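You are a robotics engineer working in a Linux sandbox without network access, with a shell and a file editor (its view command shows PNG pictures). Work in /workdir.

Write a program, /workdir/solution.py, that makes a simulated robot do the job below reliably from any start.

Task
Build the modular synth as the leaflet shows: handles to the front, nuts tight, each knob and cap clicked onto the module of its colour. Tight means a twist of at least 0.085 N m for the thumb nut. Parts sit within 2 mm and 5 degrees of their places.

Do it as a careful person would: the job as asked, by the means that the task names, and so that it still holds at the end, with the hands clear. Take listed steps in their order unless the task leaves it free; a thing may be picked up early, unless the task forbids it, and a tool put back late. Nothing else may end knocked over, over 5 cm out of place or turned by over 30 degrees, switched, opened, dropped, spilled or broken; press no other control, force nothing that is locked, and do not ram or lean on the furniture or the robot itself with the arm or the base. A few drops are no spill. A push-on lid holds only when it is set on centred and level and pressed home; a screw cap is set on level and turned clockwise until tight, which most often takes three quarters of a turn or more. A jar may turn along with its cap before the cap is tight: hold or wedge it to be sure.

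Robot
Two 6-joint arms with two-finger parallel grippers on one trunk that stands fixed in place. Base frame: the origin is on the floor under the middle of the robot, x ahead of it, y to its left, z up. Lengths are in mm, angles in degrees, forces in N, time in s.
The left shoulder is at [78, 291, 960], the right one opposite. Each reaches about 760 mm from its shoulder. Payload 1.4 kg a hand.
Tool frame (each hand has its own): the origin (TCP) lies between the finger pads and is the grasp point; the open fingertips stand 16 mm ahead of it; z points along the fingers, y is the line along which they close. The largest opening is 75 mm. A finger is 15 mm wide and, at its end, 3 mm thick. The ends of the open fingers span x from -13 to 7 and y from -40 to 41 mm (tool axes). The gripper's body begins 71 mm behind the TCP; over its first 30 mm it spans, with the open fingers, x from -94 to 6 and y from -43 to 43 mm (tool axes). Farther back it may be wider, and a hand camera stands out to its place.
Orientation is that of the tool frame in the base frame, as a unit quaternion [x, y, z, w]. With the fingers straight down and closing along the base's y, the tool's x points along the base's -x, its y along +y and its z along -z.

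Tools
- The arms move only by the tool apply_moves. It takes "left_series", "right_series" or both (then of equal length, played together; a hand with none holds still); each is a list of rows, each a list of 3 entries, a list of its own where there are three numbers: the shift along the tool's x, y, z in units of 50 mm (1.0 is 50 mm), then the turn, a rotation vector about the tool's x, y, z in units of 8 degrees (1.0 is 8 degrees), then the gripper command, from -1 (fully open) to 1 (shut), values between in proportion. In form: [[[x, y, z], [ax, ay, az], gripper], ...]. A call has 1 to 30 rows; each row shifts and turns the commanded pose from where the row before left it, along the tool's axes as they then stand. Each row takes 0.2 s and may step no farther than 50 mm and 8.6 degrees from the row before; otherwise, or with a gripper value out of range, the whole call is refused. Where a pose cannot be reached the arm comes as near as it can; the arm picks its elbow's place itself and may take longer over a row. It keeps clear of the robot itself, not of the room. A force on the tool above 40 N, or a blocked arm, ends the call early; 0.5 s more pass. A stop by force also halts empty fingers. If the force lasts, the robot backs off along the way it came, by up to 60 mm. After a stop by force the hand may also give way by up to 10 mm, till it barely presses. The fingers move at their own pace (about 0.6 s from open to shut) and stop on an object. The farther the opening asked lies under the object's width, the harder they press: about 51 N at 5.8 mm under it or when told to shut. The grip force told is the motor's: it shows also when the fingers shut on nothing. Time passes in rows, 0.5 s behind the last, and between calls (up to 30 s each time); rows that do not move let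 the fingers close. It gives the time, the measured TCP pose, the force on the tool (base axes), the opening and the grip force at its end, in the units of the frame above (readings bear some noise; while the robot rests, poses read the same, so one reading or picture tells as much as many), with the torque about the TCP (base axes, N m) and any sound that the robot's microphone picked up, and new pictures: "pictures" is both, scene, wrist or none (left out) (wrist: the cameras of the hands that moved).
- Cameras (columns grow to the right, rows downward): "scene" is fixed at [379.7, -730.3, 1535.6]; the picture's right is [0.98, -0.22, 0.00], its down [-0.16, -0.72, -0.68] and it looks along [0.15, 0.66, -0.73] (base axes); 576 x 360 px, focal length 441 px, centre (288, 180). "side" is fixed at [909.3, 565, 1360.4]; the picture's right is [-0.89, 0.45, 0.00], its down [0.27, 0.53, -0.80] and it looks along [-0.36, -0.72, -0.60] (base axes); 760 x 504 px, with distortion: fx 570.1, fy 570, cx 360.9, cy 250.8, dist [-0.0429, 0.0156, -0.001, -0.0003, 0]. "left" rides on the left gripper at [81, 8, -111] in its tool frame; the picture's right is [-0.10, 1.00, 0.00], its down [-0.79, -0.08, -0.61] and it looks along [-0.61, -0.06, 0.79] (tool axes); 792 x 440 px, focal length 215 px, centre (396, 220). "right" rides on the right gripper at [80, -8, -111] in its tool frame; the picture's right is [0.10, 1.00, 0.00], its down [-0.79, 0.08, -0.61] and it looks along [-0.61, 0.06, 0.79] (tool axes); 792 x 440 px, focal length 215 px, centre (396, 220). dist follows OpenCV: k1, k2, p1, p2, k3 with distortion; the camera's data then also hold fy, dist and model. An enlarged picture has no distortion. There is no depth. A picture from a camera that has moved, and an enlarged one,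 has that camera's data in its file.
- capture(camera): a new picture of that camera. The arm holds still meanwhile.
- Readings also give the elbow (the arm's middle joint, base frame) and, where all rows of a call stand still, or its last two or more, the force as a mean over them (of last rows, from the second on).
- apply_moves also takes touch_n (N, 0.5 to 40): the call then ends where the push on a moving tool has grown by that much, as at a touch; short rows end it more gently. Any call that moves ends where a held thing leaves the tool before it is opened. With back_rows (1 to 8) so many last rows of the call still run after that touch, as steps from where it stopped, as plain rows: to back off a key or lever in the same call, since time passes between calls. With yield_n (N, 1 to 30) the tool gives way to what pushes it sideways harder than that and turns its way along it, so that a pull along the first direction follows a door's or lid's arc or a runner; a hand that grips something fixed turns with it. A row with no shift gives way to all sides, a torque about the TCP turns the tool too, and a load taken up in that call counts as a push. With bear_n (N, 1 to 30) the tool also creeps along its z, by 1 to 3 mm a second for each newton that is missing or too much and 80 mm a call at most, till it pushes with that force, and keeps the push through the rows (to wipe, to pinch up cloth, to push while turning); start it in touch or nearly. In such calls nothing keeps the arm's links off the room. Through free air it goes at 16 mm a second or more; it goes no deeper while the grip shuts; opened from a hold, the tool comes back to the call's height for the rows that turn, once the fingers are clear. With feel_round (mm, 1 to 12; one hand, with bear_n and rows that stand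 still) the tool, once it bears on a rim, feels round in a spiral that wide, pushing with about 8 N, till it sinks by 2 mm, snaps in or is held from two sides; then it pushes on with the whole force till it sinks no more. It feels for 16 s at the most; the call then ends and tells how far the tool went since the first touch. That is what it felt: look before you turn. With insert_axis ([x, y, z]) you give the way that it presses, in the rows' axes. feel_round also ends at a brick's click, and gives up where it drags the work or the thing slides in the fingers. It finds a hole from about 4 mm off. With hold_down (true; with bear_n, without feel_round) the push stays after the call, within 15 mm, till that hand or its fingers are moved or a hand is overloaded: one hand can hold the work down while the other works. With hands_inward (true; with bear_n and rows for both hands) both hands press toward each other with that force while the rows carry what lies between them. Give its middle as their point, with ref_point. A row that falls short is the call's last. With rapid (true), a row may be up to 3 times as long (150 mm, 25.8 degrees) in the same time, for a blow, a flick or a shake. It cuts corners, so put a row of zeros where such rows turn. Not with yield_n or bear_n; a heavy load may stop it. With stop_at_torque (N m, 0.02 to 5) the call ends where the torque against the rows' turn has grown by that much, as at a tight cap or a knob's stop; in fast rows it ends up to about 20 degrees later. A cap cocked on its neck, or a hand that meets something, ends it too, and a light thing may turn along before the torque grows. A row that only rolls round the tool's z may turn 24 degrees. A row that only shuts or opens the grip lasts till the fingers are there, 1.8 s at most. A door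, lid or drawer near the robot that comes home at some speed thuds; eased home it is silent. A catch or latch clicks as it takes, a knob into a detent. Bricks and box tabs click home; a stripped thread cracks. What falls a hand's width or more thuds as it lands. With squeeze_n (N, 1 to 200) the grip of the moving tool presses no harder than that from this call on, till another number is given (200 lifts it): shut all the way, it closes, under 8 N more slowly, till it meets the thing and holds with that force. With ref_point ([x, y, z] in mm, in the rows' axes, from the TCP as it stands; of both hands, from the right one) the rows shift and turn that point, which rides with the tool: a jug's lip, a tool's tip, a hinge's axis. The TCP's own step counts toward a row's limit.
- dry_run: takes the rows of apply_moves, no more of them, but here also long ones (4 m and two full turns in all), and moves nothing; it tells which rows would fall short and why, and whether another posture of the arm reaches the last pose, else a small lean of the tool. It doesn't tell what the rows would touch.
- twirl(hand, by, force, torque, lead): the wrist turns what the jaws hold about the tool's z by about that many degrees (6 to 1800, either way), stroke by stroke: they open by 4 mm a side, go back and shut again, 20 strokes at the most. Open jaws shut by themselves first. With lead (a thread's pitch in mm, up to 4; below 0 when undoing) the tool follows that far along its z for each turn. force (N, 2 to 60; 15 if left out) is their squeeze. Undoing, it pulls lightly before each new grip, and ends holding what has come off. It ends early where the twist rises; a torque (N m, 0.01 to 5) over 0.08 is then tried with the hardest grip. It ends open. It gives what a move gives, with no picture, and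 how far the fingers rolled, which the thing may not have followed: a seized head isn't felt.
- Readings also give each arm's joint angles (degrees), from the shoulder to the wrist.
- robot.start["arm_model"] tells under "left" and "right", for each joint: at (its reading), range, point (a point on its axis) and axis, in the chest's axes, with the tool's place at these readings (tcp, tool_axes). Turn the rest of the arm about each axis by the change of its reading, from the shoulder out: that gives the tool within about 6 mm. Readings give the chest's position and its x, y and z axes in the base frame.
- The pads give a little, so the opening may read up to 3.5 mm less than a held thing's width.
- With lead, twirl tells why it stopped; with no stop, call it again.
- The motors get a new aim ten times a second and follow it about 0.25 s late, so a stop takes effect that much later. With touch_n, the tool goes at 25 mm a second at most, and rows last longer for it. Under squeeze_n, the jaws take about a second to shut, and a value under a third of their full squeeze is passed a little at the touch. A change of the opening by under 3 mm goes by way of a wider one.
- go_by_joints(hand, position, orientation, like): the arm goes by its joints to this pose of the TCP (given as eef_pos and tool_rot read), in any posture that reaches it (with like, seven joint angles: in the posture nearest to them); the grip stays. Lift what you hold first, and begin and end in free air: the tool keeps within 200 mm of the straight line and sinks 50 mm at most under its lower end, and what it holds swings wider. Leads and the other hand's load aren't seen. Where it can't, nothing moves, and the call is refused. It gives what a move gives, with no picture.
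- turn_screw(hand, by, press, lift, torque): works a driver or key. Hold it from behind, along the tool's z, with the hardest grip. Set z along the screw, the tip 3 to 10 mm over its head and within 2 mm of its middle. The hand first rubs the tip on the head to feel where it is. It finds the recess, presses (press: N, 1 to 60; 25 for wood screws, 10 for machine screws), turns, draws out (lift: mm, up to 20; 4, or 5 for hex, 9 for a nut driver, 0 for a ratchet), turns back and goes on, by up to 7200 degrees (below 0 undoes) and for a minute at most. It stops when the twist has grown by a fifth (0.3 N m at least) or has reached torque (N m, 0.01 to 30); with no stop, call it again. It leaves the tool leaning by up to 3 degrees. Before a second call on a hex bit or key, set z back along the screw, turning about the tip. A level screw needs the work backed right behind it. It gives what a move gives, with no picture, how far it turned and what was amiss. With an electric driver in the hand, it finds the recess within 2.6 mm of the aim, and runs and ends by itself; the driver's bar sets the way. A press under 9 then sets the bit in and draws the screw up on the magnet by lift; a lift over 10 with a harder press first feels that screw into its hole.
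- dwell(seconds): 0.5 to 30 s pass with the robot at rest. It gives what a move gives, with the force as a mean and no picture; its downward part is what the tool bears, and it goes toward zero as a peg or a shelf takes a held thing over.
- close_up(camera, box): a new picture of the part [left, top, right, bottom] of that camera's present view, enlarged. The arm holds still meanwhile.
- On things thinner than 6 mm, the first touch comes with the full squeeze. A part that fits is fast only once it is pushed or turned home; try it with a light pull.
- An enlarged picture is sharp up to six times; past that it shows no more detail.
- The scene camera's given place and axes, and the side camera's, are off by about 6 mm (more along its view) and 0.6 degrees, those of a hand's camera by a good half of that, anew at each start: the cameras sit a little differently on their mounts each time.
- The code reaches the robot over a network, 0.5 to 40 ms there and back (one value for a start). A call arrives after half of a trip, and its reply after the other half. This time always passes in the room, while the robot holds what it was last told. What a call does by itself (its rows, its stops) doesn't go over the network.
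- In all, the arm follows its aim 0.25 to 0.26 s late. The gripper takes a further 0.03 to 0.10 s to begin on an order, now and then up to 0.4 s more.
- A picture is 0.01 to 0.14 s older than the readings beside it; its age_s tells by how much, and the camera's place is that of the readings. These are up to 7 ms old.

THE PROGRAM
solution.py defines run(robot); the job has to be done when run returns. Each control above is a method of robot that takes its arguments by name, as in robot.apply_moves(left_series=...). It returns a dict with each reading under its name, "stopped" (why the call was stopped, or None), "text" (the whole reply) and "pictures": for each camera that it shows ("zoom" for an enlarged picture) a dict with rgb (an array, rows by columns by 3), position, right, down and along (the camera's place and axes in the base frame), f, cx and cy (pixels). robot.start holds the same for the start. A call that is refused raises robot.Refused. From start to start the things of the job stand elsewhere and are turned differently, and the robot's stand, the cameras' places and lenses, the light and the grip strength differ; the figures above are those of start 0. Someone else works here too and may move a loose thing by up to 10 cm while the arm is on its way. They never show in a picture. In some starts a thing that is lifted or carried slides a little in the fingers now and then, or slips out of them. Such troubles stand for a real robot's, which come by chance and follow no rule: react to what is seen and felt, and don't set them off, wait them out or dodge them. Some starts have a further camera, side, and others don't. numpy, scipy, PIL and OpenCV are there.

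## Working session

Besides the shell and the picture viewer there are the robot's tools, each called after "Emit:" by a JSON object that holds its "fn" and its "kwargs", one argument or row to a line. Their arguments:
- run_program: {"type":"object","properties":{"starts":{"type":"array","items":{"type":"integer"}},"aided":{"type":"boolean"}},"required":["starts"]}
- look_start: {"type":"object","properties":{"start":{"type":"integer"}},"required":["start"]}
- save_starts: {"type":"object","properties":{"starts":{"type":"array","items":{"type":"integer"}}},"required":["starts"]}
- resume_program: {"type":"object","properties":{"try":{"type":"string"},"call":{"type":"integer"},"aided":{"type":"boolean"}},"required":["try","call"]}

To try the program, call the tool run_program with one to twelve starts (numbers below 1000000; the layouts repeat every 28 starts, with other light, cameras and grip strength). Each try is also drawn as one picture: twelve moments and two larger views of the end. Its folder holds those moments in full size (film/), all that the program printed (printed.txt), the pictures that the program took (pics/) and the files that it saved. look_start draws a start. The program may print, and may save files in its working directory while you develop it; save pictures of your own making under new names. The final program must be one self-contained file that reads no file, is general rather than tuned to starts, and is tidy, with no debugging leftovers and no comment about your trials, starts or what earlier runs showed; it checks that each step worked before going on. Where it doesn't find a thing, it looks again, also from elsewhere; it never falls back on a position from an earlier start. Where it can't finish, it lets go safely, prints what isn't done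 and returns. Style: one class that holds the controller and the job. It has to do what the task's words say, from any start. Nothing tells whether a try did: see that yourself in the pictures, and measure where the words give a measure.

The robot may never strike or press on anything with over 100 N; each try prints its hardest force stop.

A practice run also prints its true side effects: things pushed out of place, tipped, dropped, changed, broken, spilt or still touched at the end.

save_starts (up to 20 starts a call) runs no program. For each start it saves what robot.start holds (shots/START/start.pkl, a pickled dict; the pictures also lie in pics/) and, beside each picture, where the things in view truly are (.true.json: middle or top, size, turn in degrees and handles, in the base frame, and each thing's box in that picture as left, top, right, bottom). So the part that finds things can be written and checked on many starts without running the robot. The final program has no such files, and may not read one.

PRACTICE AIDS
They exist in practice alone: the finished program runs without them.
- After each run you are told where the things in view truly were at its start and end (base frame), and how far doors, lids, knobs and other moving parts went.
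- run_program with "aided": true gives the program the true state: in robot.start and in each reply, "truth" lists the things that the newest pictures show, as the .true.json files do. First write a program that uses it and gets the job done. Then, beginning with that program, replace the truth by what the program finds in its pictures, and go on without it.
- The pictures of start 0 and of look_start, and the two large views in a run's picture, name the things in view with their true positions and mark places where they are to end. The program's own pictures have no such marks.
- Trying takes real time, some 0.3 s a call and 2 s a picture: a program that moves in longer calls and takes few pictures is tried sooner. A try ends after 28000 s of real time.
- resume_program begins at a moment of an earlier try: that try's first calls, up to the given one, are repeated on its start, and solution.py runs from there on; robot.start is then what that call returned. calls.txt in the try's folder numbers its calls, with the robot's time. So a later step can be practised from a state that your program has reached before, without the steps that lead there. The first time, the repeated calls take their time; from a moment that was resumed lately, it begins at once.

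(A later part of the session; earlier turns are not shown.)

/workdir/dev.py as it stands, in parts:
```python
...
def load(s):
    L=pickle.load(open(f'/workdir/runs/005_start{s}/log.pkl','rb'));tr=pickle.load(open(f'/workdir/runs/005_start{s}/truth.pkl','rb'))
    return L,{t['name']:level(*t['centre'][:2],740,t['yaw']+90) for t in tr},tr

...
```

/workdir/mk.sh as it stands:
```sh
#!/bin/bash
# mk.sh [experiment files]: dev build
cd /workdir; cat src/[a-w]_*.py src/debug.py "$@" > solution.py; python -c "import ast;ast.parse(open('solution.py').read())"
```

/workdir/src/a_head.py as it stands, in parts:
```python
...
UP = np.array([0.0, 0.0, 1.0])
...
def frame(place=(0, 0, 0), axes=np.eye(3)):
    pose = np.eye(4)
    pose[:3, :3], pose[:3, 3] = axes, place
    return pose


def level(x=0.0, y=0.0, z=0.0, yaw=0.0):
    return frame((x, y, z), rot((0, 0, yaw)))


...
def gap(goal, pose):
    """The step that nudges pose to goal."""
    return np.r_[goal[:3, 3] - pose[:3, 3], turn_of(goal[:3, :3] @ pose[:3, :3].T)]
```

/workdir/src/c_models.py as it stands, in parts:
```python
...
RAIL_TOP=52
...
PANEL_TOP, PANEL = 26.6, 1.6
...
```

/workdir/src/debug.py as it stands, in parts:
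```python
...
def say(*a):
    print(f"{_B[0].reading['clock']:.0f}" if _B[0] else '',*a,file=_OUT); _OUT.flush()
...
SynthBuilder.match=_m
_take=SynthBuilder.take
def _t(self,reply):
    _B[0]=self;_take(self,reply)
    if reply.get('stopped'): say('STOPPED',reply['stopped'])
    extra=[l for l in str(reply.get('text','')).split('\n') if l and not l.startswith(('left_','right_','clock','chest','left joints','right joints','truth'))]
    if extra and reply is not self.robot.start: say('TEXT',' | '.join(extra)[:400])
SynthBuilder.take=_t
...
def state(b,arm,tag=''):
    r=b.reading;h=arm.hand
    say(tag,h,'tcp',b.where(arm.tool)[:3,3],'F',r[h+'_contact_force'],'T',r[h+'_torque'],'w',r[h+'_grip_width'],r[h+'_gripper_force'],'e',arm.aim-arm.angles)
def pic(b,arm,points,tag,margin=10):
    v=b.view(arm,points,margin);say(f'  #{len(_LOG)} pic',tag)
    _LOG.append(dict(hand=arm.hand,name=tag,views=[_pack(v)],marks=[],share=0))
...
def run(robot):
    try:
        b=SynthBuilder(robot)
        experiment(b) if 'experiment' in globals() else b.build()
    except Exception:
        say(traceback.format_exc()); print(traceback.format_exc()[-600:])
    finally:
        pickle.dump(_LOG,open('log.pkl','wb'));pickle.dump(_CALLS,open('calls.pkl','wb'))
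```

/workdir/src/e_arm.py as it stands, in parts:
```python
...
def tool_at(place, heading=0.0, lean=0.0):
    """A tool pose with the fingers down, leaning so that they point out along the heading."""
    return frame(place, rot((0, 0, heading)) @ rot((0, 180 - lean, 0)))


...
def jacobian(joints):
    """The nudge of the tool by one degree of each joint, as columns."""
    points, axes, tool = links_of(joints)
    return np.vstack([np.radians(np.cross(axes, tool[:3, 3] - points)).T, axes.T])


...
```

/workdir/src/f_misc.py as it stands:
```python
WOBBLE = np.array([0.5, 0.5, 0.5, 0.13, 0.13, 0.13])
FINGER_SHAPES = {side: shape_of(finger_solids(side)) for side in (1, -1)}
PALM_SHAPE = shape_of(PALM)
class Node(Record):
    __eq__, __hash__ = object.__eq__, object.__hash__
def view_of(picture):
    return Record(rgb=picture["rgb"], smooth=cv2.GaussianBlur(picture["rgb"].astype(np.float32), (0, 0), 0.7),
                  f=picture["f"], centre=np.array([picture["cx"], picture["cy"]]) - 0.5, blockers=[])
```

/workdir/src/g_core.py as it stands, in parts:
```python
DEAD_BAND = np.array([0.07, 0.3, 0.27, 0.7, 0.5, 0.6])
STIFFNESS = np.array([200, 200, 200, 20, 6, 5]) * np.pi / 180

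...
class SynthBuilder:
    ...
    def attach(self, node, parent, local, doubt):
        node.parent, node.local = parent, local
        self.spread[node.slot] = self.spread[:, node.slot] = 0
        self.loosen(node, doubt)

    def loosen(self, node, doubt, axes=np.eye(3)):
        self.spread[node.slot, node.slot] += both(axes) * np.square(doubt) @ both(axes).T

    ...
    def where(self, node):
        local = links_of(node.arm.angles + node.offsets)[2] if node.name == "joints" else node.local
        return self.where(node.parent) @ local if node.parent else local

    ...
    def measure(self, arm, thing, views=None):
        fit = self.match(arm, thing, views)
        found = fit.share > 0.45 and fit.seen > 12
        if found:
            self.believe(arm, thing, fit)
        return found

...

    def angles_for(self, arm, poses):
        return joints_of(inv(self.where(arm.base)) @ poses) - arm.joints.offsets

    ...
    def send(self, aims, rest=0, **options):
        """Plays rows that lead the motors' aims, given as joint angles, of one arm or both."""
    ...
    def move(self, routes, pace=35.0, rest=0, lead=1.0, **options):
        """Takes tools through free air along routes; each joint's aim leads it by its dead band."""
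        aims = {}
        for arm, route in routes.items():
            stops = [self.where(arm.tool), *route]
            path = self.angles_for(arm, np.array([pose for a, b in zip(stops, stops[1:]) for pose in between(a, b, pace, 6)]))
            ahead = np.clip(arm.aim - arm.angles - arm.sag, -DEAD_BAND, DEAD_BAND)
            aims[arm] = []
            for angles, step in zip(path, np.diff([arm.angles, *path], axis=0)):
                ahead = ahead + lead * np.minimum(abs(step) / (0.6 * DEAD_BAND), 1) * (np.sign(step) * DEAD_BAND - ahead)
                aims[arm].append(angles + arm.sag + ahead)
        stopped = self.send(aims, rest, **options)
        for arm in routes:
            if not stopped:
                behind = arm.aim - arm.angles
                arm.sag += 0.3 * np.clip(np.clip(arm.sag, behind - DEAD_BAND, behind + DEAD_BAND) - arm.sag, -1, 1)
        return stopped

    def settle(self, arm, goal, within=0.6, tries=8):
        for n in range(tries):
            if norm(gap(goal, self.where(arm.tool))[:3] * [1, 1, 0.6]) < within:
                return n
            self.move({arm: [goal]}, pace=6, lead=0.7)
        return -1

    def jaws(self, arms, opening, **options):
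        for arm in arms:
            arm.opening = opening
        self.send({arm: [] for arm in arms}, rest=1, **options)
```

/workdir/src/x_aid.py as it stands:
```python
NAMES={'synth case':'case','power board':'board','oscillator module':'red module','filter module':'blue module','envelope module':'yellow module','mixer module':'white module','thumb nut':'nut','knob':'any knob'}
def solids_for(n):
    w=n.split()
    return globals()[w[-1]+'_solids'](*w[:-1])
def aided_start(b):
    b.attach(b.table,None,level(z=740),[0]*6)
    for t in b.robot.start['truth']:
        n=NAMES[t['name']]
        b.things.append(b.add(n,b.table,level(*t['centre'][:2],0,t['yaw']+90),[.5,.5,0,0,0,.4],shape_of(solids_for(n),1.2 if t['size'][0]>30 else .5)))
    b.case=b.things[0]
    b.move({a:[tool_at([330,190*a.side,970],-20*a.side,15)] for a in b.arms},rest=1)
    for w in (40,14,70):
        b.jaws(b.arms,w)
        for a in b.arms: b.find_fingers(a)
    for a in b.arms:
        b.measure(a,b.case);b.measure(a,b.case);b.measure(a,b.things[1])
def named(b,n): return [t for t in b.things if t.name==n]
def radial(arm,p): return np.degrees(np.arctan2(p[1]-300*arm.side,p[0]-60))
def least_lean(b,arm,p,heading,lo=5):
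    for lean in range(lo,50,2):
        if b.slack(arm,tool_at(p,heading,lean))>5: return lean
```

```bash
cd /workdir && python - <<'E'
s=open('src/g_core.py').read()
s=s.replace("np.array([200, 200, 200, 20, 6, 5])","np.array([450, 480, 400, 15, 15, 10])")
s=s.replace("""            if not stopped:
                behind""","""            if not stopped and self.push(arm) < TOUCH:
                behind""")
s=s.replace("""    def angles_for(""","""    def push(self, arm):
        return self.reading[arm.hand + "_contact_force"][2]

    def angles_for(""")
s=s.replace("STIFFNESS =","TOUCH = 4.5\nSTIFFNESS =")
s=s.replace("found = fit.share > 0.45 and fit.seen > 12","found = fit.share > 0.6 and fit.seen > 12 and fit.surprise < 7")
open('src/g_core.py','w').write(s)
s=open('src/f_misc.py').read()
s=s.replace("[0.5, 0.5, 0.5, 0.13, 0.13, 0.13]","[0.9, 0.9, 0.9, 0.22, 0.22, 0.22]")
open('src/f_misc.py','w').write(s)
E
cat > src/x_man.py <<'E'
PAD=np.array([1,0,8.])
def grip_at(p,heading,lean): return tool_at(p,heading,lean)@frame(-PAD)
def up(T,z): return level(z=z)@T
def travel(b,arm,G,height=880):
    A=b.where(arm.tool)
    b.move({arm:[up(A,max(0,height-A[2,3])),up(G,max(0,height-G[2,3])),up(G,8),G]},rest=1)
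def pick(b,arm,t,grip,width,**k):
    arm.opening=width+20
    travel(b,arm,up(b.where(t)@grip,45));b.measure(arm,t)
    b.move({arm:[up(b.where(t)@grip,25),up(b.where(t)@grip,6)]},pace=8);b.measure(arm,t)
    say('settle',b.settle(arm,up(b.where(t)@grip,5),1.0));b.move({arm:[b.where(t)@grip]},pace=2);state(b,arm,'pre')
    b.jaws([arm],0,**k);state(b,arm,'shut')
    b.attach(t,arm.tool,inv(b.where(arm.tool))@b.where(t),[.5,2,.5,1,1,2]);arm.held=t
    b.measure(arm,t)
    b.move({arm:[up(b.where(arm.tool),20)]},pace=8)
    b.loosen(t,[.5,.5,.5,1,2,1]);b.measure(arm,t);say('in hand',gap(inv(t.local),grip))
def align(b,arm,t,host,seat,z):
    goal=lambda z:up(b.where(host)@seat,z)@inv(t.local)
    travel(b,arm,goal(z+22),865);b.loosen(host,[1,1,0,0,0,1]);b.measure(arm,host)
    b.loosen(t,[.3,.3,.3,.5,1,.5]);b.measure(arm,t)
    b.move({arm:[goal(z+15),goal(z)]},pace=6);b.measure(arm,host)
    say('settle',b.settle(arm,goal(z),.7));off(b,arm,t,host,seat)
    return goal
def off(b,arm,t,host,seat,tag=''):
    r=b.reading;h=arm.hand;g=gap(inv(b.where(host)@seat)@b.where(t),np.eye(4))
    say('off',tag,g.round(1),'F',r[h+'_contact_force'],'Tz',r[h+'_torque'][2],'w',r[h+'_grip_width'])
    return g
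def wrench(arm,F,T=(0,0,0)):
    J=jacobian(arm.angles)*np.array([.18/np.pi]*3+[1]*3)[:,None]
    return J.T@np.r_[F,T]/STIFFNESS
def slow(b,arm,G,pace=2,**k):
    b.move({arm:[G]},pace=pace,**k)
def release(b,arm,t,host,seat,w):
    b.send({arm:[arm.angles+arm.sag]})
    b.jaws([arm],w+6);arm.held=None
    b.attach(t,host,seat,[.7,.7,2,1,1,.5])
    b.move({arm:[up(b.where(arm.tool),20)]},pace=4);arm.opening=60
    b.move({arm:[up(b.where(arm.tool),20)]},pace=8,rest=2)
    b.loosen(host,[.5,.5,0,0,0,.5]);b.measure(arm,host);b.measure(arm,t);off(b,arm,t,host,seat,'released')
def bear(b,arm,F,n=3,**k):
    ax=(-UP@b.where(arm.tool)[:3,:3]).tolist()
    b.send({arm:[]},rest=n,bear_n=F,insert_axis=ax,**k);arm.aim=arm.angles+arm.sag
def descend(b,arm,t,host,seat,goal,zs):
    for z in zs:
        slow(b,arm,goal(z));g=off(b,arm,t,host,seat,z)
        if b.push(arm)>7: break
    return g[2]
E
cat > tmp/x2.py <<'E'
def experiment(b):
    aided_start(b);L,R=b.arms;case=b.case
    b.move({R:[tool_at([230,-360,1000],0,15)]})
    for G in (tool_at([400,60,900],-60,10),tool_at([420,100,900],30,30)): b.move({L:[G]},rest=1);b.measure(L,case)
    t=named(b,'board')[0];pick(b,L,t,grip_at([0,0,15],0,12),22)
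    seat=level(z=10.8);goal=align(b,L,t,case,seat,15)
    if descend(b,L,t,case,seat,goal,(12,9,6,3,0,-3))>2.5: bear(b,L,8,feel_round=4);off(b,L,t,case,seat,'felt')
    release(b,L,t,case,seat,21)
    t=red=named(b,'red module')[0];pick(b,L,t,grip_at([-47,0,PANEL_TOP+13],0,13),14)
    seat=level(0,76.5,RAIL_TOP-25);goal=align(b,L,t,case,seat,15)
    if descend(b,L,t,case,seat,goal,(12,9,6,3,0,-3))>2.5: bear(b,L,8,feel_round=4);off(b,L,t,case,seat,'felt')
    release(b,L,t,case,seat,14)
    t=named(b,'any knob')[4];b.attach(t,b.table,level(*t.local[:2,3]),[1,1,0,0,0,0]);pick(b,L,t,grip_at([0,0,11],0,13),19)
    seat=level(26,0,PANEL_TOP+2,-20);goal=align(b,L,t,red,seat,15)
    descend(b,L,t,red,seat,goal,(12,9,6,3,0,-3))
    bear(b,L,8,feel_round=3);off(b,L,t,red,seat,'felt')
    for F in (12,18,25): bear(b,L,F,8);off(b,L,t,red,seat,f'bear{F}')
    release(b,L,t,red,seat,19)
    t=named(b,'nut')[1];b.attach(t,b.table,level(*t.local[:2,3]),[1,1,0,0,0,0]);pick(b,L,t,grip_at([0,0,11],0,18),14)
    seat=level(61.25,76.5,RAIL_TOP+1.6,25);goal=align(b,L,t,case,seat,13)
    descend(b,L,t,case,seat,goal,(10,8,6,4,2,0))
    pic(b,L,[b.where(t)[:3,3]],'on')
    bear(b,L,6,feel_round=3);z=off(b,L,t,case,seat,'felt')[2]
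    pic(b,L,[b.where(t)[:3,3]],'felt')
    N=b.where(t)
    for n in range(8):
        b.move({L:[N@level(yaw=-6*k)@inv(t.local) for k in range(1,16)]},rest=3);off(b,L,t,case,seat,f'turn{n}')
        b.jaws([L],24)
        b.move({L:[N@level(yaw=-6*k)@inv(t.local) for k in range(14,-1,-1)]})
        pic(b,L,[b.where(t)[:3,3]],f'turned{n}')
        b.jaws([L],0)
    release(b,L,t,case,seat,14)
E
./mk.sh src/x_aid.py src/x_man.py tmp/x2.py
```

```text
(no output)
```

Emit:
{"fn": "run_program", "kwargs": {
  "starts": [2],
  "aided": true
}}

```text
start 2: the program ran to its end; ended at 295 s after 252 calls; force stops 0; side effects: none; picture: runs/013_start2/film.png
truly, at the start (base frame, mm): synth case middle [475.0, 42.0, 770.0], turned -97.0 degrees; power board middle [326.0, 52.0, 747.0], turned -106.0 degrees; oscillator module middle [535.0, 327.0, 763.0], turned -88.0 degrees; filter module middle [510.0, -260.0, 763.0], turned -86.0 degrees; envelope module middle [500.0, 237.0, 763.0], turned 86.0 degrees; mixer module middle [537.0, -162.0, 763.0], turned -66.0 degrees; thumb nut middle [336.0, -140.0, 747.0], turned 125.0 degrees; thumb nut middle [339.0, 340.0, 747.0], turned 122.0 degrees; thumb nut middle [334.0, 178.0, 747.0], turned 95.0 degrees; thumb nut middle [280.0, 204.0, 747.0], turned 122.0 degrees; knob middle [383.0, -176.0, 748.0], turned -108.0 degrees; knob middle [433.0, -161.0, 748.0], turned -62.0 degrees; knob middle [334.0, -90.0, 748.0], turned -74.0 degrees; knob middle [340.0, 216.0, 748.0], turned 128.0 degrees; knob middle [403.0, 214.0, 748.0], turned -110.0 degrees; knob middle [406.0, -119.0, 748.0], turned -69.0 degrees
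truly, at the end (base frame, mm): synth case middle [475.0, 43.0, 770.0], turned -97.0 degrees; power board middle [475.0, 43.0, 758.0], turned -97.0 degrees; oscillator module middle [484.0, 119.0, 790.0], turned -96.0 degrees; filter module middle [510.0, -260.0, 763.0], turned -86.0 degrees; envelope module middle [500.0, 237.0, 763.0], turned 86.0 degrees; mixer module middle [537.0, -162.0, 763.0], turned -66.0 degrees; thumb nut middle [336.0, -140.0, 747.0], turned 125.0 degrees; thumb nut middle [545.0, 112.0, 804.0], turned 154.0 degrees; thumb nut middle [334.0, 178.0, 747.0], turned 95.0 degrees; thumb nut middle [280.0, 204.0, 747.0], turned 122.0 degrees; knob middle [383.0, -176.0, 748.0], turned -108.0 degrees; knob middle [433.0, -161.0, 748.0], turned -62.0 degrees; knob middle [334.0, -90.0, 748.0], turned -74.0 degrees; knob middle [340.0, 216.0, 748.0], turned 128.0 degrees; knob middle [510.0, 116.0, 804.0], turned -138.0 degrees; knob middle [406.0, -119.0, 748.0], turned -69.0 degrees
```

```bash
cd /workdir && tail -n +13 runs/013*/o.txt | cut -c1-330
```

```text
15   #12 left case share 0.97 seen 2253 sur 1.8 d [ 0.6 -1.5  3.7 -0.  -0.3 -0.1]
19   #13 left case share 0.91 seen 2288 sur 1.4 d [ 0.6 -0.7 -0.3  0.2 -0.1 -0.1]
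23   #14 left board share 0.93 seen 888 sur 2.9 d [-1.5  0.1  1.2 -0.   0.7 -0.1]
25   #15 left board share 0.96 seen 828 sur 2.2 d [0.5 0.8 0.2 0.1 0.2 0.2]
28 settle 3
29 pre left tcp [324.55  53.53 763.87] F [-4.3, 3.5, 10.1] T [-0.18, -0.01, 0.06] w 41.9 0.1 e [-0.1   0.56  0.1  -1.63  0.01  0.24]
30 shut left tcp [325.25  51.13 763.77] F [-3.3, 3.6, 8.3] T [-0.06, -0.02, 0.03] w 20.7 58.4 e [-0.01  0.49  0.17 -1.2   0.25  0.16]
30   #16 left board share 0.86 seen 1854 sur 3.4 d [ 1.4 -1.7 -0.3  0.1  0.   0.3]
32   #17 left board share 0.78 seen 662 sur 0.5 d [ 0.2 -0.  -0.2  0.   0.3 -0.1]
32 in hand [-1.42  0.09  0.95 -0.33 -0.56 -0.37]
35   #18 left case share 0.90 seen 2615 sur 1.4 d [-0.5 -1.5  0.9 -0.1 -0.1 -0.1]
35   #19 left board share 0.67 seen 572 sur 0.8 d [-0.   0.   0.2 -0.1 -0.5 -0.1]
38   #20 left case share 0.93 seen 2655 sur 2.1 d [-0.7 -0.   0.2  0.2  0.1 -0. ]
44 settle 7
44 off  [ 0.4  0.3 14.5 -0.1  0.  -0. ] F [-3.1, 2.7, -2.4] Tz -0.05 w 20.8
44 off 12 [ 0.6 -0.4 10.1 -0.1 -0.2 -0.1] F [-3.0, 3.0, 1.4] Tz -0.03 w 20.8
45 off 9 [ 1.5  0.9  7.7 -0.1 -0.2  0.1] F [-6.8, 3.6, 0.2] Tz -0.07 w 20.8
46 off 6 [ 0.1  0.1  5.   0.1 -0.1 -0. ] F [0.4, -0.3, 1.0] Tz -0.06 w 20.8
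47 off 3 [ 0.5  0.5  0.9  0.1  0.  -0. ] F [-7.8, 4.7, 0.6] Tz -0.01 w 20.8
48 off 0 [ 0.4  0.6  0.5 -0.1 -0.2  0.1] F [5.3, -3.8, 5.9] Tz -0.01 w 20.8
49 off -3 [-0.2 -0.5  0.4  0.   0.2 -0. ] F [-3.3, 2.9, 6.3] Tz 0.0 w 20.8
54   #21 left case share 0.88 seen 2578 sur 2.9 d [ 1.7  0.8  1.4 -0.  -0.2 -0. ]
54   #22 left board share 0.77 seen 716 sur 1.1 d [ 0.1 -0.5  0.5  0.1  0.7 -0.1]
54 off released [ 0.2 -0.5  0.5 -0.   0.7 -0.1] F [-1.2, 0.0, -1.9] Tz 0.05 w 59.6
58   #23 left red module share 0.94 seen 435 sur 2.4 d [-1.3  1.5  0.8  0.2  0.3 -0.7]
60   #24 left red module share 0.92 seen 411 sur 3.5 d [-0.6  2.  -0.1  0.   0.1  0.1]
67 settle -1
68 pre left tcp [488.42 325.18 786.18] F [-1.0, 0.0, 1.6] T [-0.01, 0.02, 0.02] w 33.7 0.0 e [-0.05  0.23  0.06 -0.34  0.27 -0.18]
69 shut left tcp [488.8  324.98 785.84] F [-7.2, -0.5, 2.7] T [-0.02, -0.17, 0.02] w 13.6 59.4 e [ 0.08  0.03  0.34 -0.53  0.03 -0.17]
69   #25 left red module share 0.92 seen 322 sur 0.9 d [ 0.3 -0.2  0.1  0.6  0.1  0.5]
70   #26 left red module share 0.92 seen 342 sur 0.1 d [ 0.1  0.  -0.   0.1 -0.   0. ]
70 in hand [ 1.35  0.13 -1.91 -0.5  -0.41 -0.5 ]
73   #27 left case share 0.85 seen 2458 sur 2.7 d [ 1.5  1.2 -1.3 -0.1 -0.4  0.2]
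73   #28 left red module share 0.95 seen 354 sur 0.3 d [-0.  -0.1 -0.  -0.1  0.  -0. ]
75   #29 left case share 0.75 seen 2067 sur 2.4 d [ 0.4 -1.2 -0.2 -0.1 -0.1 -0.1]
82 settle -1
82 off  [-0.3 -0.3 16.1  0.1  0.4 -0.1] F [-4.3, 2.4, -1.0] Tz 0.01 w 13.6
83 off 12 [-0.9  0.6 12.   0.2  0.4  0. ] F [0.3, 0.2, 1.1] Tz -0.03 w 13.6
84 off 9 [-1.7  0.2  7.8  0.2  0.5  0. ] F [2.0, -0.2, 0.9] Tz -0.04 w 13.6
85 off 6 [-0.9  0.8  5.4  0.1  0.5  0.1] F [0.4, -0.8, 1.1] Tz 0.01 w 13.6
86 off 3 [-0.6  0.2  2.1  0.1  0.5  0. ] F [-3.9, 2.1, 0.8] Tz -0.02 w 13.6
87 off 0 [-0.9 -0.3  2.3  0.1  0.1  0. ] F [3.7, -1.4, 6.1] Tz -0.01 w 13.6
88 off -3 [-1.3  0.5  0.8  0.2  0.5  0. ] F [-5.3, 0.8, 12.6] Tz 0.06 w 13.6
93   #30 left case share 0.84 seen 2415 sur 1.8 d [ 0.2 -0.2  1.1 -0.  -0.2 -0.1]
93   #31 left red module share 0.96 seen 479 sur 1.2 d [-0.5  0.2  1.7 -0.   0.4 -0.1]
93 off released [-0.4  0.1  1.5 -0.1  0.4 -0.1] F [0.4, 0.3, -3.2] Tz -0.02 w 60.3
96   #32 left any knob share 0.96 seen 215 sur 0.9 d [-0.5 -0.3  0.8 -0.   0.   0. ]
98   #33 left any knob share 0.93 seen 239 sur 1.2 d [ 0.1  0.6  0.1 -0.1  0.1  0. ]
98 settle 0
100 pre left tcp [401.33 213.42 756.54] F [-1.2, 0.2, 1.9] T [0.03, 0.04, 0.04] w 39.5 0.1 e [ 0.18 -0.09  0.24 -0.6  -0.37 -0.39]
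101 shut left tcp [401.96 214.67 756.46] F [-0.4, -0.3, 2.3] T [0.06, 0.04, 0.05] w 18.0 59.5 e [-0.09 -0.12  0.28 -0.56 -0.22 -0.25]
101   #34 left any knob share 0.95 seen 169 sur 1.3 d [ 0.3  0.9 -0.2  0.6  0.9  0.2]
102   #35 left any knob share 0.96 seen 169 sur 0.5 d [ 0.1 -0.1 -0.2 -0.2  0.2  0.2]
102 in hand [-0.73  0.03 -2.26 -0.25 -0.97 -0.54]
105   #36 left red module share 0.92 seen 1124 sur 1.6 d [ 0.6  0.6 -0.3 -0.1 -0.4  0.1]
105   #37 left any knob share 0.95 seen 168 sur 0.4 d [ 0.1 -0.1 -0.1 -0.1 -0.   0.3]
107   #38 left red module share 0.80 seen 916 sur 2.3 d [-0.4  0.9  0.5 -0.   0.2 -0. ]
113 settle -1
113 off  [-0.5 -0.4 15.2  0.   0.3  0. ] F [5.2, -2.6, 1.0] Tz 0.01 w 18.0
114 off 12 [ 1.6 -1.2 11.4 -0.1 -0.2 -0.1] F [-2.3, 1.3, 1.6] Tz 0.07 w 18.0
115 off 9 [ 1.  -0.4  8.8  0.1  0.   0. ] F [-0.3, 0.5, 2.1] Tz 0.01 w 18.0
116 off 6 [ 0.4 -1.   3.1 -0.1  0.1  0. ] F [5.3, -2.8, -0.5] Tz 0.02 w 18.0
117 off 3 [ 0.5 -0.6  2.6  0.1  0.   0. ] F [1.9, -1.3, 0.4] Tz 0.05 w 18.0
118 off 0 [-0.1 -0.3 -0.2  0.1  0.1 -0.1] F [-0.7, -0.7, 3.1] Tz 0.04 w 18.0
119 off -3 [-0.4 -0.2 -1.   0.   0.2  0. ] F [3.9, -1.7, 9.4] Tz 0.03 w 18.0
136 TEXT the left tool went since the first touch: [0.2, 0.1, 0.0]
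136 off felt [-0.2  0.8 -1.7 -0.5 -1.5 -0.1] F [-6.7, 1.6, 9.2] Tz 0.06 w 18.0
138 off bear12 [-0.3  0.9 -1.7 -0.4 -1.8 -0.2] F [-1.5, 0.0, 12.9] Tz 0.01 w 18.0
140 off bear18 [-0.5  0.8 -2.6 -0.4 -1.8 -0.2] F [0.1, 0.0, 18.2] Tz -0.01 w 18.0
142 off bear25 [-1.6  0.9 -4.4 -0.4 -1.8 -0.2] F [-1.5, 0.0, 25.3] Tz -0.03 w 18.0
147   #39 left red module share 0.90 seen 1069 sur 3.0 d [ 1.3 -0.9  0.5  0.2 -0.5 -0.1]
147   #40 left any knob share 0.93 seen 227 sur 1.1 d [-0.1  0.6  0.7  0.1  0.6  0. ]
147 off released [-0.3  0.5  0.7 -0.1  0.6  0. ] F [0.2, 0.1, -2.0] Tz -0.08 w 59.9
151   #41 left nut share 0.97 seen 224 sur 0.9 d [-0.7  0.8 -0.2  0.1  0.1  0. ]
153   #42 left nut share 0.97 seen 246 sur 1.0 d [-0.1 -0.2 -0.3 -0.1  0.2  0. ]
158 settle 7
159 pre left tcp [336.65 340.57 756.39] F [-0.6, -0.3, 2.3] T [0.04, 0.05, -0.01] w 33.9 0.0 e [-0.18 -2.03 -0.08  0.43 -1.48  0.97]
160 shut left tcp [337.64 340.99 756.64] F [-2.3, -1.5, 1.0] T [0.06, 0.01, 0.04] w 13.3 59.2 e [-0.27 -2.02 -0.05  0.62 -1.44  0.94]
160   #43 left nut share 0.98 seen 152 sur 1.5 d [ 0.6  0.7  0.4 -0.   0.1 -0. ]
162   #44 left nut share 0.95 seen 146 sur 0.5 d [ 0.3 -0.  -0.2  0.  -0.1  0.1]
162 in hand [-0.39 -0.02 -2.52 -0.09 -0.26  0.07]
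165   #45 left case share 0.94 seen 964 sur 1.9 d [0.8 0.7 0.4 0.2 0.3 0.3]
165   #46 left nut share 0.74 seen 115 sur 0.3 d [ 0.1  0.  -0.1  0.  -0.1 -0. ]
168   #47 left case share 0.97 seen 922 sur 1.7 d [-0.2 -0.7  0.3  0.1  0.   0.2]
174 settle -1
174 off  [-1.4  2.1 10.6  0.   0.1 -0.1] F [8.3, -5.0, -0.9] Tz 0.08 w 13.3
175 off 10 [-1.1 -0.2  9.7 -0.1 -0.1 -0.1] F [-7.6, 2.3, -0.4] Tz -0.01 w 13.3
176 off 8 [-0.2  0.2  7.2 -0.4 -0.2 -0.1] F [0.7, -0.1, -0.3] Tz 0.01 w 13.3
177 off 6 [-0.6  0.2  6.1 -0.3 -0.2 -0.1] F [1.0, -0.7, 0.9] Tz -0.02 w 13.3
178 off 4 [-0.1  0.1  4.9 -0.3  0.  -0.1] F [-9.1, 4.3, 0.6] Tz -0.02 w 13.3
179 off 2 [-0.7 -0.3  4.7 -0.2 -0.3 -0.2] F [4.0, -3.3, 7.6] Tz 0.01 w 13.3
179   #48 pic on
196 TEXT the left tool went since the first touch: [0.1, 0.0, -0.4]
196 off felt [ 0.6  0.7  3.9  0.3 -0.9 -1.1] F [-10.3, 3.8, 4.8] Tz -0.22 w 13.5
196   #49 pic felt
201 off turn0 [  0.1  -0.2   3.7  -0.   -0.5 -89.6] F [-7.9, 2.8, 6.1] Tz 0.03 w 13.1
206   #50 pic turned0
212 off turn1 [  1.5  -4.4   0.7  -0.7  -1.2 -90. ] F [0.1, 0.2, 3.2] Tz 0.05 w 12.8
218   #51 pic turned1
224 off turn2 [  0.5  -2.2   0.7   0.1  -0.4 -90.2] F [-1.8, 0.9, 3.1] Tz 0.09 w 12.9
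230   #52 pic turned2
236 off turn3 [  0.1   0.5   0.9   0.5  -0.1 -90.4] F [-1.5, 0.7, 2.5] Tz 0.08 w 13.1
241   #53 pic turned3
248 off turn4 [  0.7   1.2   0.6   0.6  -0.1 -90.2] F [6.1, -1.3, 5.2] Tz 0.1 w 13.0
253   #54 pic turned4
259 off turn5 [  1.6   1.3   0.7   0.4  -0.  -90.7] F [-9.8, 2.8, -0.5] Tz 0.09 w 12.9
265   #55 pic turned5
271 off turn6 [  0.5   3.4   0.8   0.9   0.2 -90.5] F [-9.1, 3.1, 0.9] Tz 0.07 w 12.8
277   #56 pic turned6
283 off turn7 [  0.    2.6   1.2   1.    0.1 -90.7] F [-5.0, 2.2, 1.5] Tz 0.07 w 12.9
289   #57 pic turned7
295   #58 left case share 0.96 seen 984 sur 2.0 d [0.2 0.7 1.4 0.2 0.3 0.2]
295   #59 left nut share 0.96 seen 227 sur 2.0 d [-0.4  0.1  3.9  0.1 -0.4  0. ]
295 off released [-0.2  0.2  3.7 -0.1 -0.4 -0. ] F [1.7, -1.3, -0.3] Tz -0.02 w 59.8
```

```bash
cd /workdir && grep -i -c -E "sound|click" runs/013*/calls.txt; sed -n '150,156p' runs/013*/calls.txt | cut -c1-300; python lv.py 013 3 0.6 38r 40r 47r 48 50 57 59r 58r 31r
```

```text
0
150 118.0 s apply_moves
151 118.9 s apply_moves
152 135.7 s apply_moves
153 137.8 s apply_moves
154 140.0 s apply_moves
155 142.1 s apply_moves
156 142.9 s apply_moves
```

View /workdir/tmp/a.png

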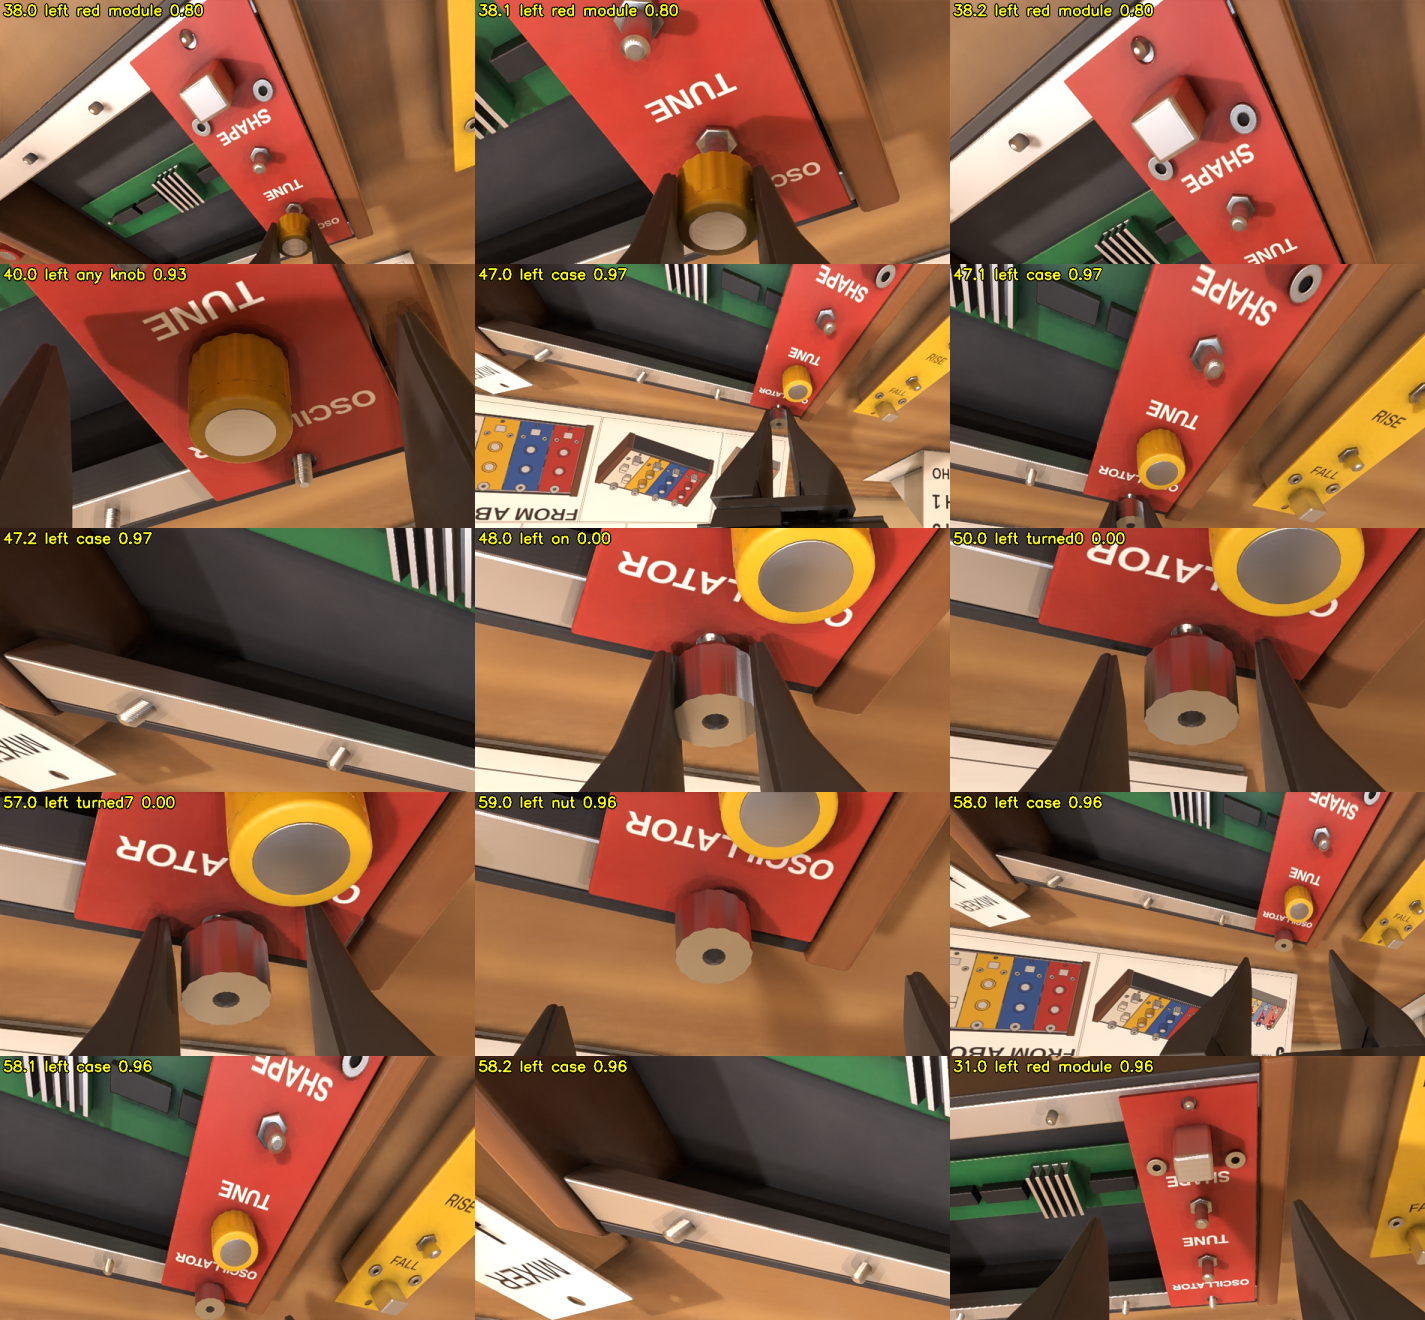

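```bash
cd /workdir && ls runs/013*/film; python - <<'E'
import json,glob,pickle
f=glob.glob('/workdir/shots/2/**/*.true.json',recursive=True)[0]
d=json.load(open(f));print(json.dumps(d)[:1500])
s=pickle.load(open('/workdir/shots/2/start.pkl','rb'));print(list(s.keys()))
E
```

```text
00_0s.png
01_19s.png
02_35s.png
03_59s.png
04_75s.png
05_92s.png
06_111s.png
07_143s.png
08_168s.png
09_218s.png
10_259s.png
11_295s.png
{"time_s": 0.0, "things": [{"name": "synth case", "centre": [475.0, 42.0, 770.0], "size": [229.0, 148.0, 61.0], "yaw": -97.0, "tilt": 0, "foot_top_z": [740.0, 801.0], "box": [365, 185, 487, 325]}, {"name": "power board", "centre": [326.0, 52.0, 747.0], "size": [180.0, 40.0, 14.0], "yaw": -106.0, "tilt": 0, "foot_top_z": [740.0, 754.0], "box": [312, 202, 381, 279]}, {"name": "oscillator module", "centre": [535.0, 327.0, 763.0], "size": [50.0, 132.0, 47.0], "yaw": -88.0, "tilt": 0, "foot_top_z": [740.0, 787.0], "box": [448, 132, 516, 167]}, {"name": "filter module", "centre": [510.0, -260.0, 763.0], "size": [50.0, 132.0, 47.0], "yaw": -86.0, "tilt": 0, "foot_top_z": [740.0, 787.0], "box": [365, 396, 459, 446]}, {"name": "envelope module", "centre": [500.0, 237.0, 763.0], "size": [50.0, 132.0, 47.0], "yaw": 86.0, "tilt": 0, "foot_top_z": [740.0, 787.0], "box": [423, 158, 495, 198]}, {"name": "mixer module", "centre": [537.0, -162.0, 763.0], "size": [50.0, 132.0, 47.0], "yaw": -66.0, "tilt": 0, "foot_top_z": [740.0, 787.0], "box": [398, 344, 488, 389]}, {"name": "thumb nut", "centre": [336.0, -140.0, 747.0], "size": [14.0, 14.0, 14.0], "yaw": 125.0, "tilt": 0, "foot_top_z": [740.0, 754.0], "box": [319, 323, 328, 335]}, {"name": "thumb nut", "centre": [339.0, 340.0, 747.0], "size": [14.0, 14.0, 14.0], "yaw": 122.0, "tilt": 0, "foot_top_z": [740.0, 754.0], "box":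 [386, 127, 393, 136]}, {"name": "thumb nut", "centre": [334.0, 178.0, 747.0], "size": [14.0, 14.0, 14.0], "yaw": 95.0, "
['stopped', 'text', 'clock', 'left_eef_pos', 'left_tool_rot', 'left_contact_force', 'left_torque', 'left_grip_width', 'left_gripper_force', 'left_joint angles', 'left_elbow', 'right_eef_pos', 'right_tool_rot', 'right_contact_force', 'right_torque', 'right_grip_width', 'right_gripper_force', 'right_joint angles', 'right_elbow', 'chest position', 'chest axes', 'pictures', 'arm_model']
```

View /workdir/runs/013_start2/film.png

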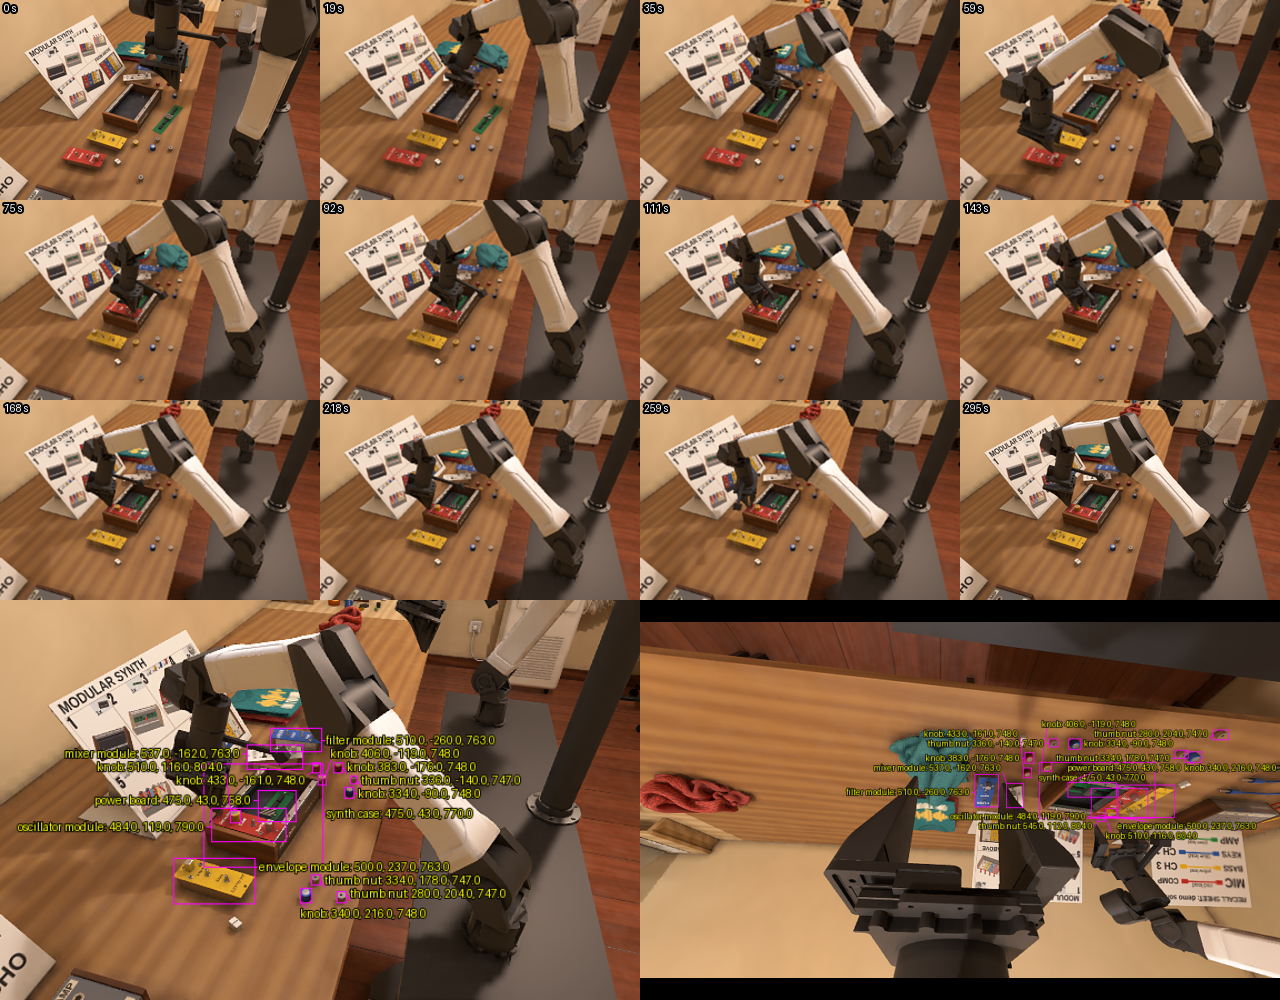

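```bash
cd /workdir && python - <<'E'
s=open('src/debug.py').read()
s=s.replace("""        b=SynthBuilder(robot)
""","""        if 'left' not in robot.start.get('pictures',{}):
            z=[[[0,0,0],[0,0,0],-1]];robot.start=robot.apply_moves(left_series=z,right_series=z,pictures='both')
        b=SynthBuilder(robot)
""")
s=s.replace("""    if extra and reply""","""    new=set(reply)-_KEYS;_KEYS.update(reply)
    if new and reply is not self.robot.start: say('KEYS',{k:reply[k] for k in new})
    if extra and reply""").replace("_take=SynthBuilder.take","_take=SynthBuilder.take;_KEYS=set()")
open('src/debug.py','w').write(s)
s=open('src/x_aid.py').read()
s=s.replace("level(*t['centre'][:2],0,t['yaw']+90),[.5,.5,0,0,0,.4]","level(*t['centre'][:2],t['foot_top_z'][0]-740,t['yaw']+90 if t['size'][0]>30 else 0),[.5,.5,.5*(t['foot_top_z'][0]>741),0,0,.4]")
s+='''def truth(b,arm,near):
    b.send({arm:[]},rest=1,pictures='wrist')
    for t in b.reading.get('truth',[]):
        if norm(np.array(t['centre'][:2])-near[:2])<12: say('TRUTH',{k:v for k,v in t.items() if k!='box'})
def nearest(b,n,p): return min(named(b,n),key=lambda t:norm(t.local[:2,3]-p))
'''
open('src/x_aid.py','w').write(s)
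E
cat > tmp/x5.py <<'E'
def experiment(b):
    L,R=b.arms;b.move({L:[up(b.where(L.tool),60)]})
    aided_start(b);case=b.case;red=named(b,'red module')[0]
    b.move({R:[tool_at([230,-360,1000],0,15)]})
    for G in (tool_at([400,60,900],-60,10),tool_at([420,100,900],30,30)): b.move({L:[G]},rest=1);b.measure(L,case)
    t=nearest(b,'nut',(545,112));L.opening=28
    G=lambda h,z=0:up(b.where(t),z)@grip_at([0,0,11],h,18)
    travel(b,L,G(18,30));b.measure(L,case);b.measure(L,t);b.move({L:[G(18,15),G(18)]},pace=5)
    for n in range(26):
        b.jaws([L],0)
        b.move({L:[G(18-6*k) for k in range(1,21)]},rest=4);state(b,L,f'turn{n}')
        b.jaws([L],24)
        b.move({L:[G(18-6*k) for k in range(19,-1,-1)]})
        b.loosen(t,[0,0,.5,0,0,0]);b.measure(L,t);truth(b,L,t.local[:3,3])
    b.move({L:[G(18,40)]},pace=8)
    t=nearest(b,'any knob',(510,116));L.opening=32
    travel(b,L,G(-20,30));b.measure(L,t);b.move({L:[G(-20,15),G(-20)]},pace=5);b.jaws([L],0)
    for z in (2,4,6,8):
        b.move({L:[G(-20,z)]},rest=3);state(b,L,f'pull{z}');truth(b,L,t.local[:3,3])
E
./mk.sh src/x_aid.py src/x_man.py tmp/x5.py
```

```text
(no output)
```

Emit:
{"fn": "resume_program", "kwargs": {
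  "try": "013_start2",
  "call": 252,
  "aided": true
}}

```text
start 2: the program ran to its end; ended at 893 s after 252 calls; force stops 0; side effects: sy envelope cap0 is still touched; picture: runs/014_start2/film.png
truly, at the start (base frame, mm): synth case middle [475.0, 42.0, 770.0], turned -97.0 degrees; power board middle [326.0, 52.0, 747.0], turned -106.0 degrees; oscillator module middle [535.0, 327.0, 763.0], turned -88.0 degrees; filter module middle [510.0, -260.0, 763.0], turned -86.0 degrees; envelope module middle [500.0, 237.0, 763.0], turned 86.0 degrees; mixer module middle [537.0, -162.0, 763.0], turned -66.0 degrees; thumb nut middle [336.0, -140.0, 747.0], turned 125.0 degrees; thumb nut middle [339.0, 340.0, 747.0], turned 122.0 degrees; thumb nut middle [334.0, 178.0, 747.0], turned 95.0 degrees; thumb nut middle [280.0, 204.0, 747.0], turned 122.0 degrees; knob middle [383.0, -176.0, 748.0], turned -108.0 degrees; knob middle [433.0, -161.0, 748.0], turned -62.0 degrees; knob middle [334.0, -90.0, 748.0], turned -74.0 degrees; knob middle [340.0, 216.0, 748.0], turned 128.0 degrees; knob middle [403.0, 214.0, 748.0], turned -110.0 degrees; knob middle [406.0, -119.0, 748.0], turned -69.0 degrees
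truly, at the end (base frame, mm): synth case middle [480.0, 42.0, 770.0], turned -98.0 degrees; power board middle [480.0, 42.0, 758.0], turned -98.0 degrees; oscillator module middle [490.0, 117.0, 790.0], turned -98.0 degrees; filter module middle [510.0, -260.0, 763.0], turned -86.0 degrees; envelope module middle [500.0, 237.0, 763.0], turned 86.0 degrees; mixer module middle [537.0, -162.0, 763.0], turned -66.0 degrees; thumb nut middle [336.0, -140.0, 747.0], turned 125.0 degrees; thumb nut middle [552.0, 109.0, 801.0], turned 79.0 degrees; thumb nut middle [334.0, 178.0, 747.0], turned 95.0 degrees; thumb nut middle [280.0, 204.0, 747.0], turned 122.0 degrees; knob middle [383.0, -176.0, 748.0], turned -108.0 degrees; knob middle [433.0, -161.0, 748.0], turned -62.0 degrees; knob middle [334.0, -90.0, 748.0], turned -74.0 degrees; knob middle [340.0, 216.0, 748.0], turned 128.0 degrees; knob middle [516.0, 113.0, 813.0], turned -131.0 degrees; knob middle [406.0, -119.0, 748.0], turned -69.0 degrees
```

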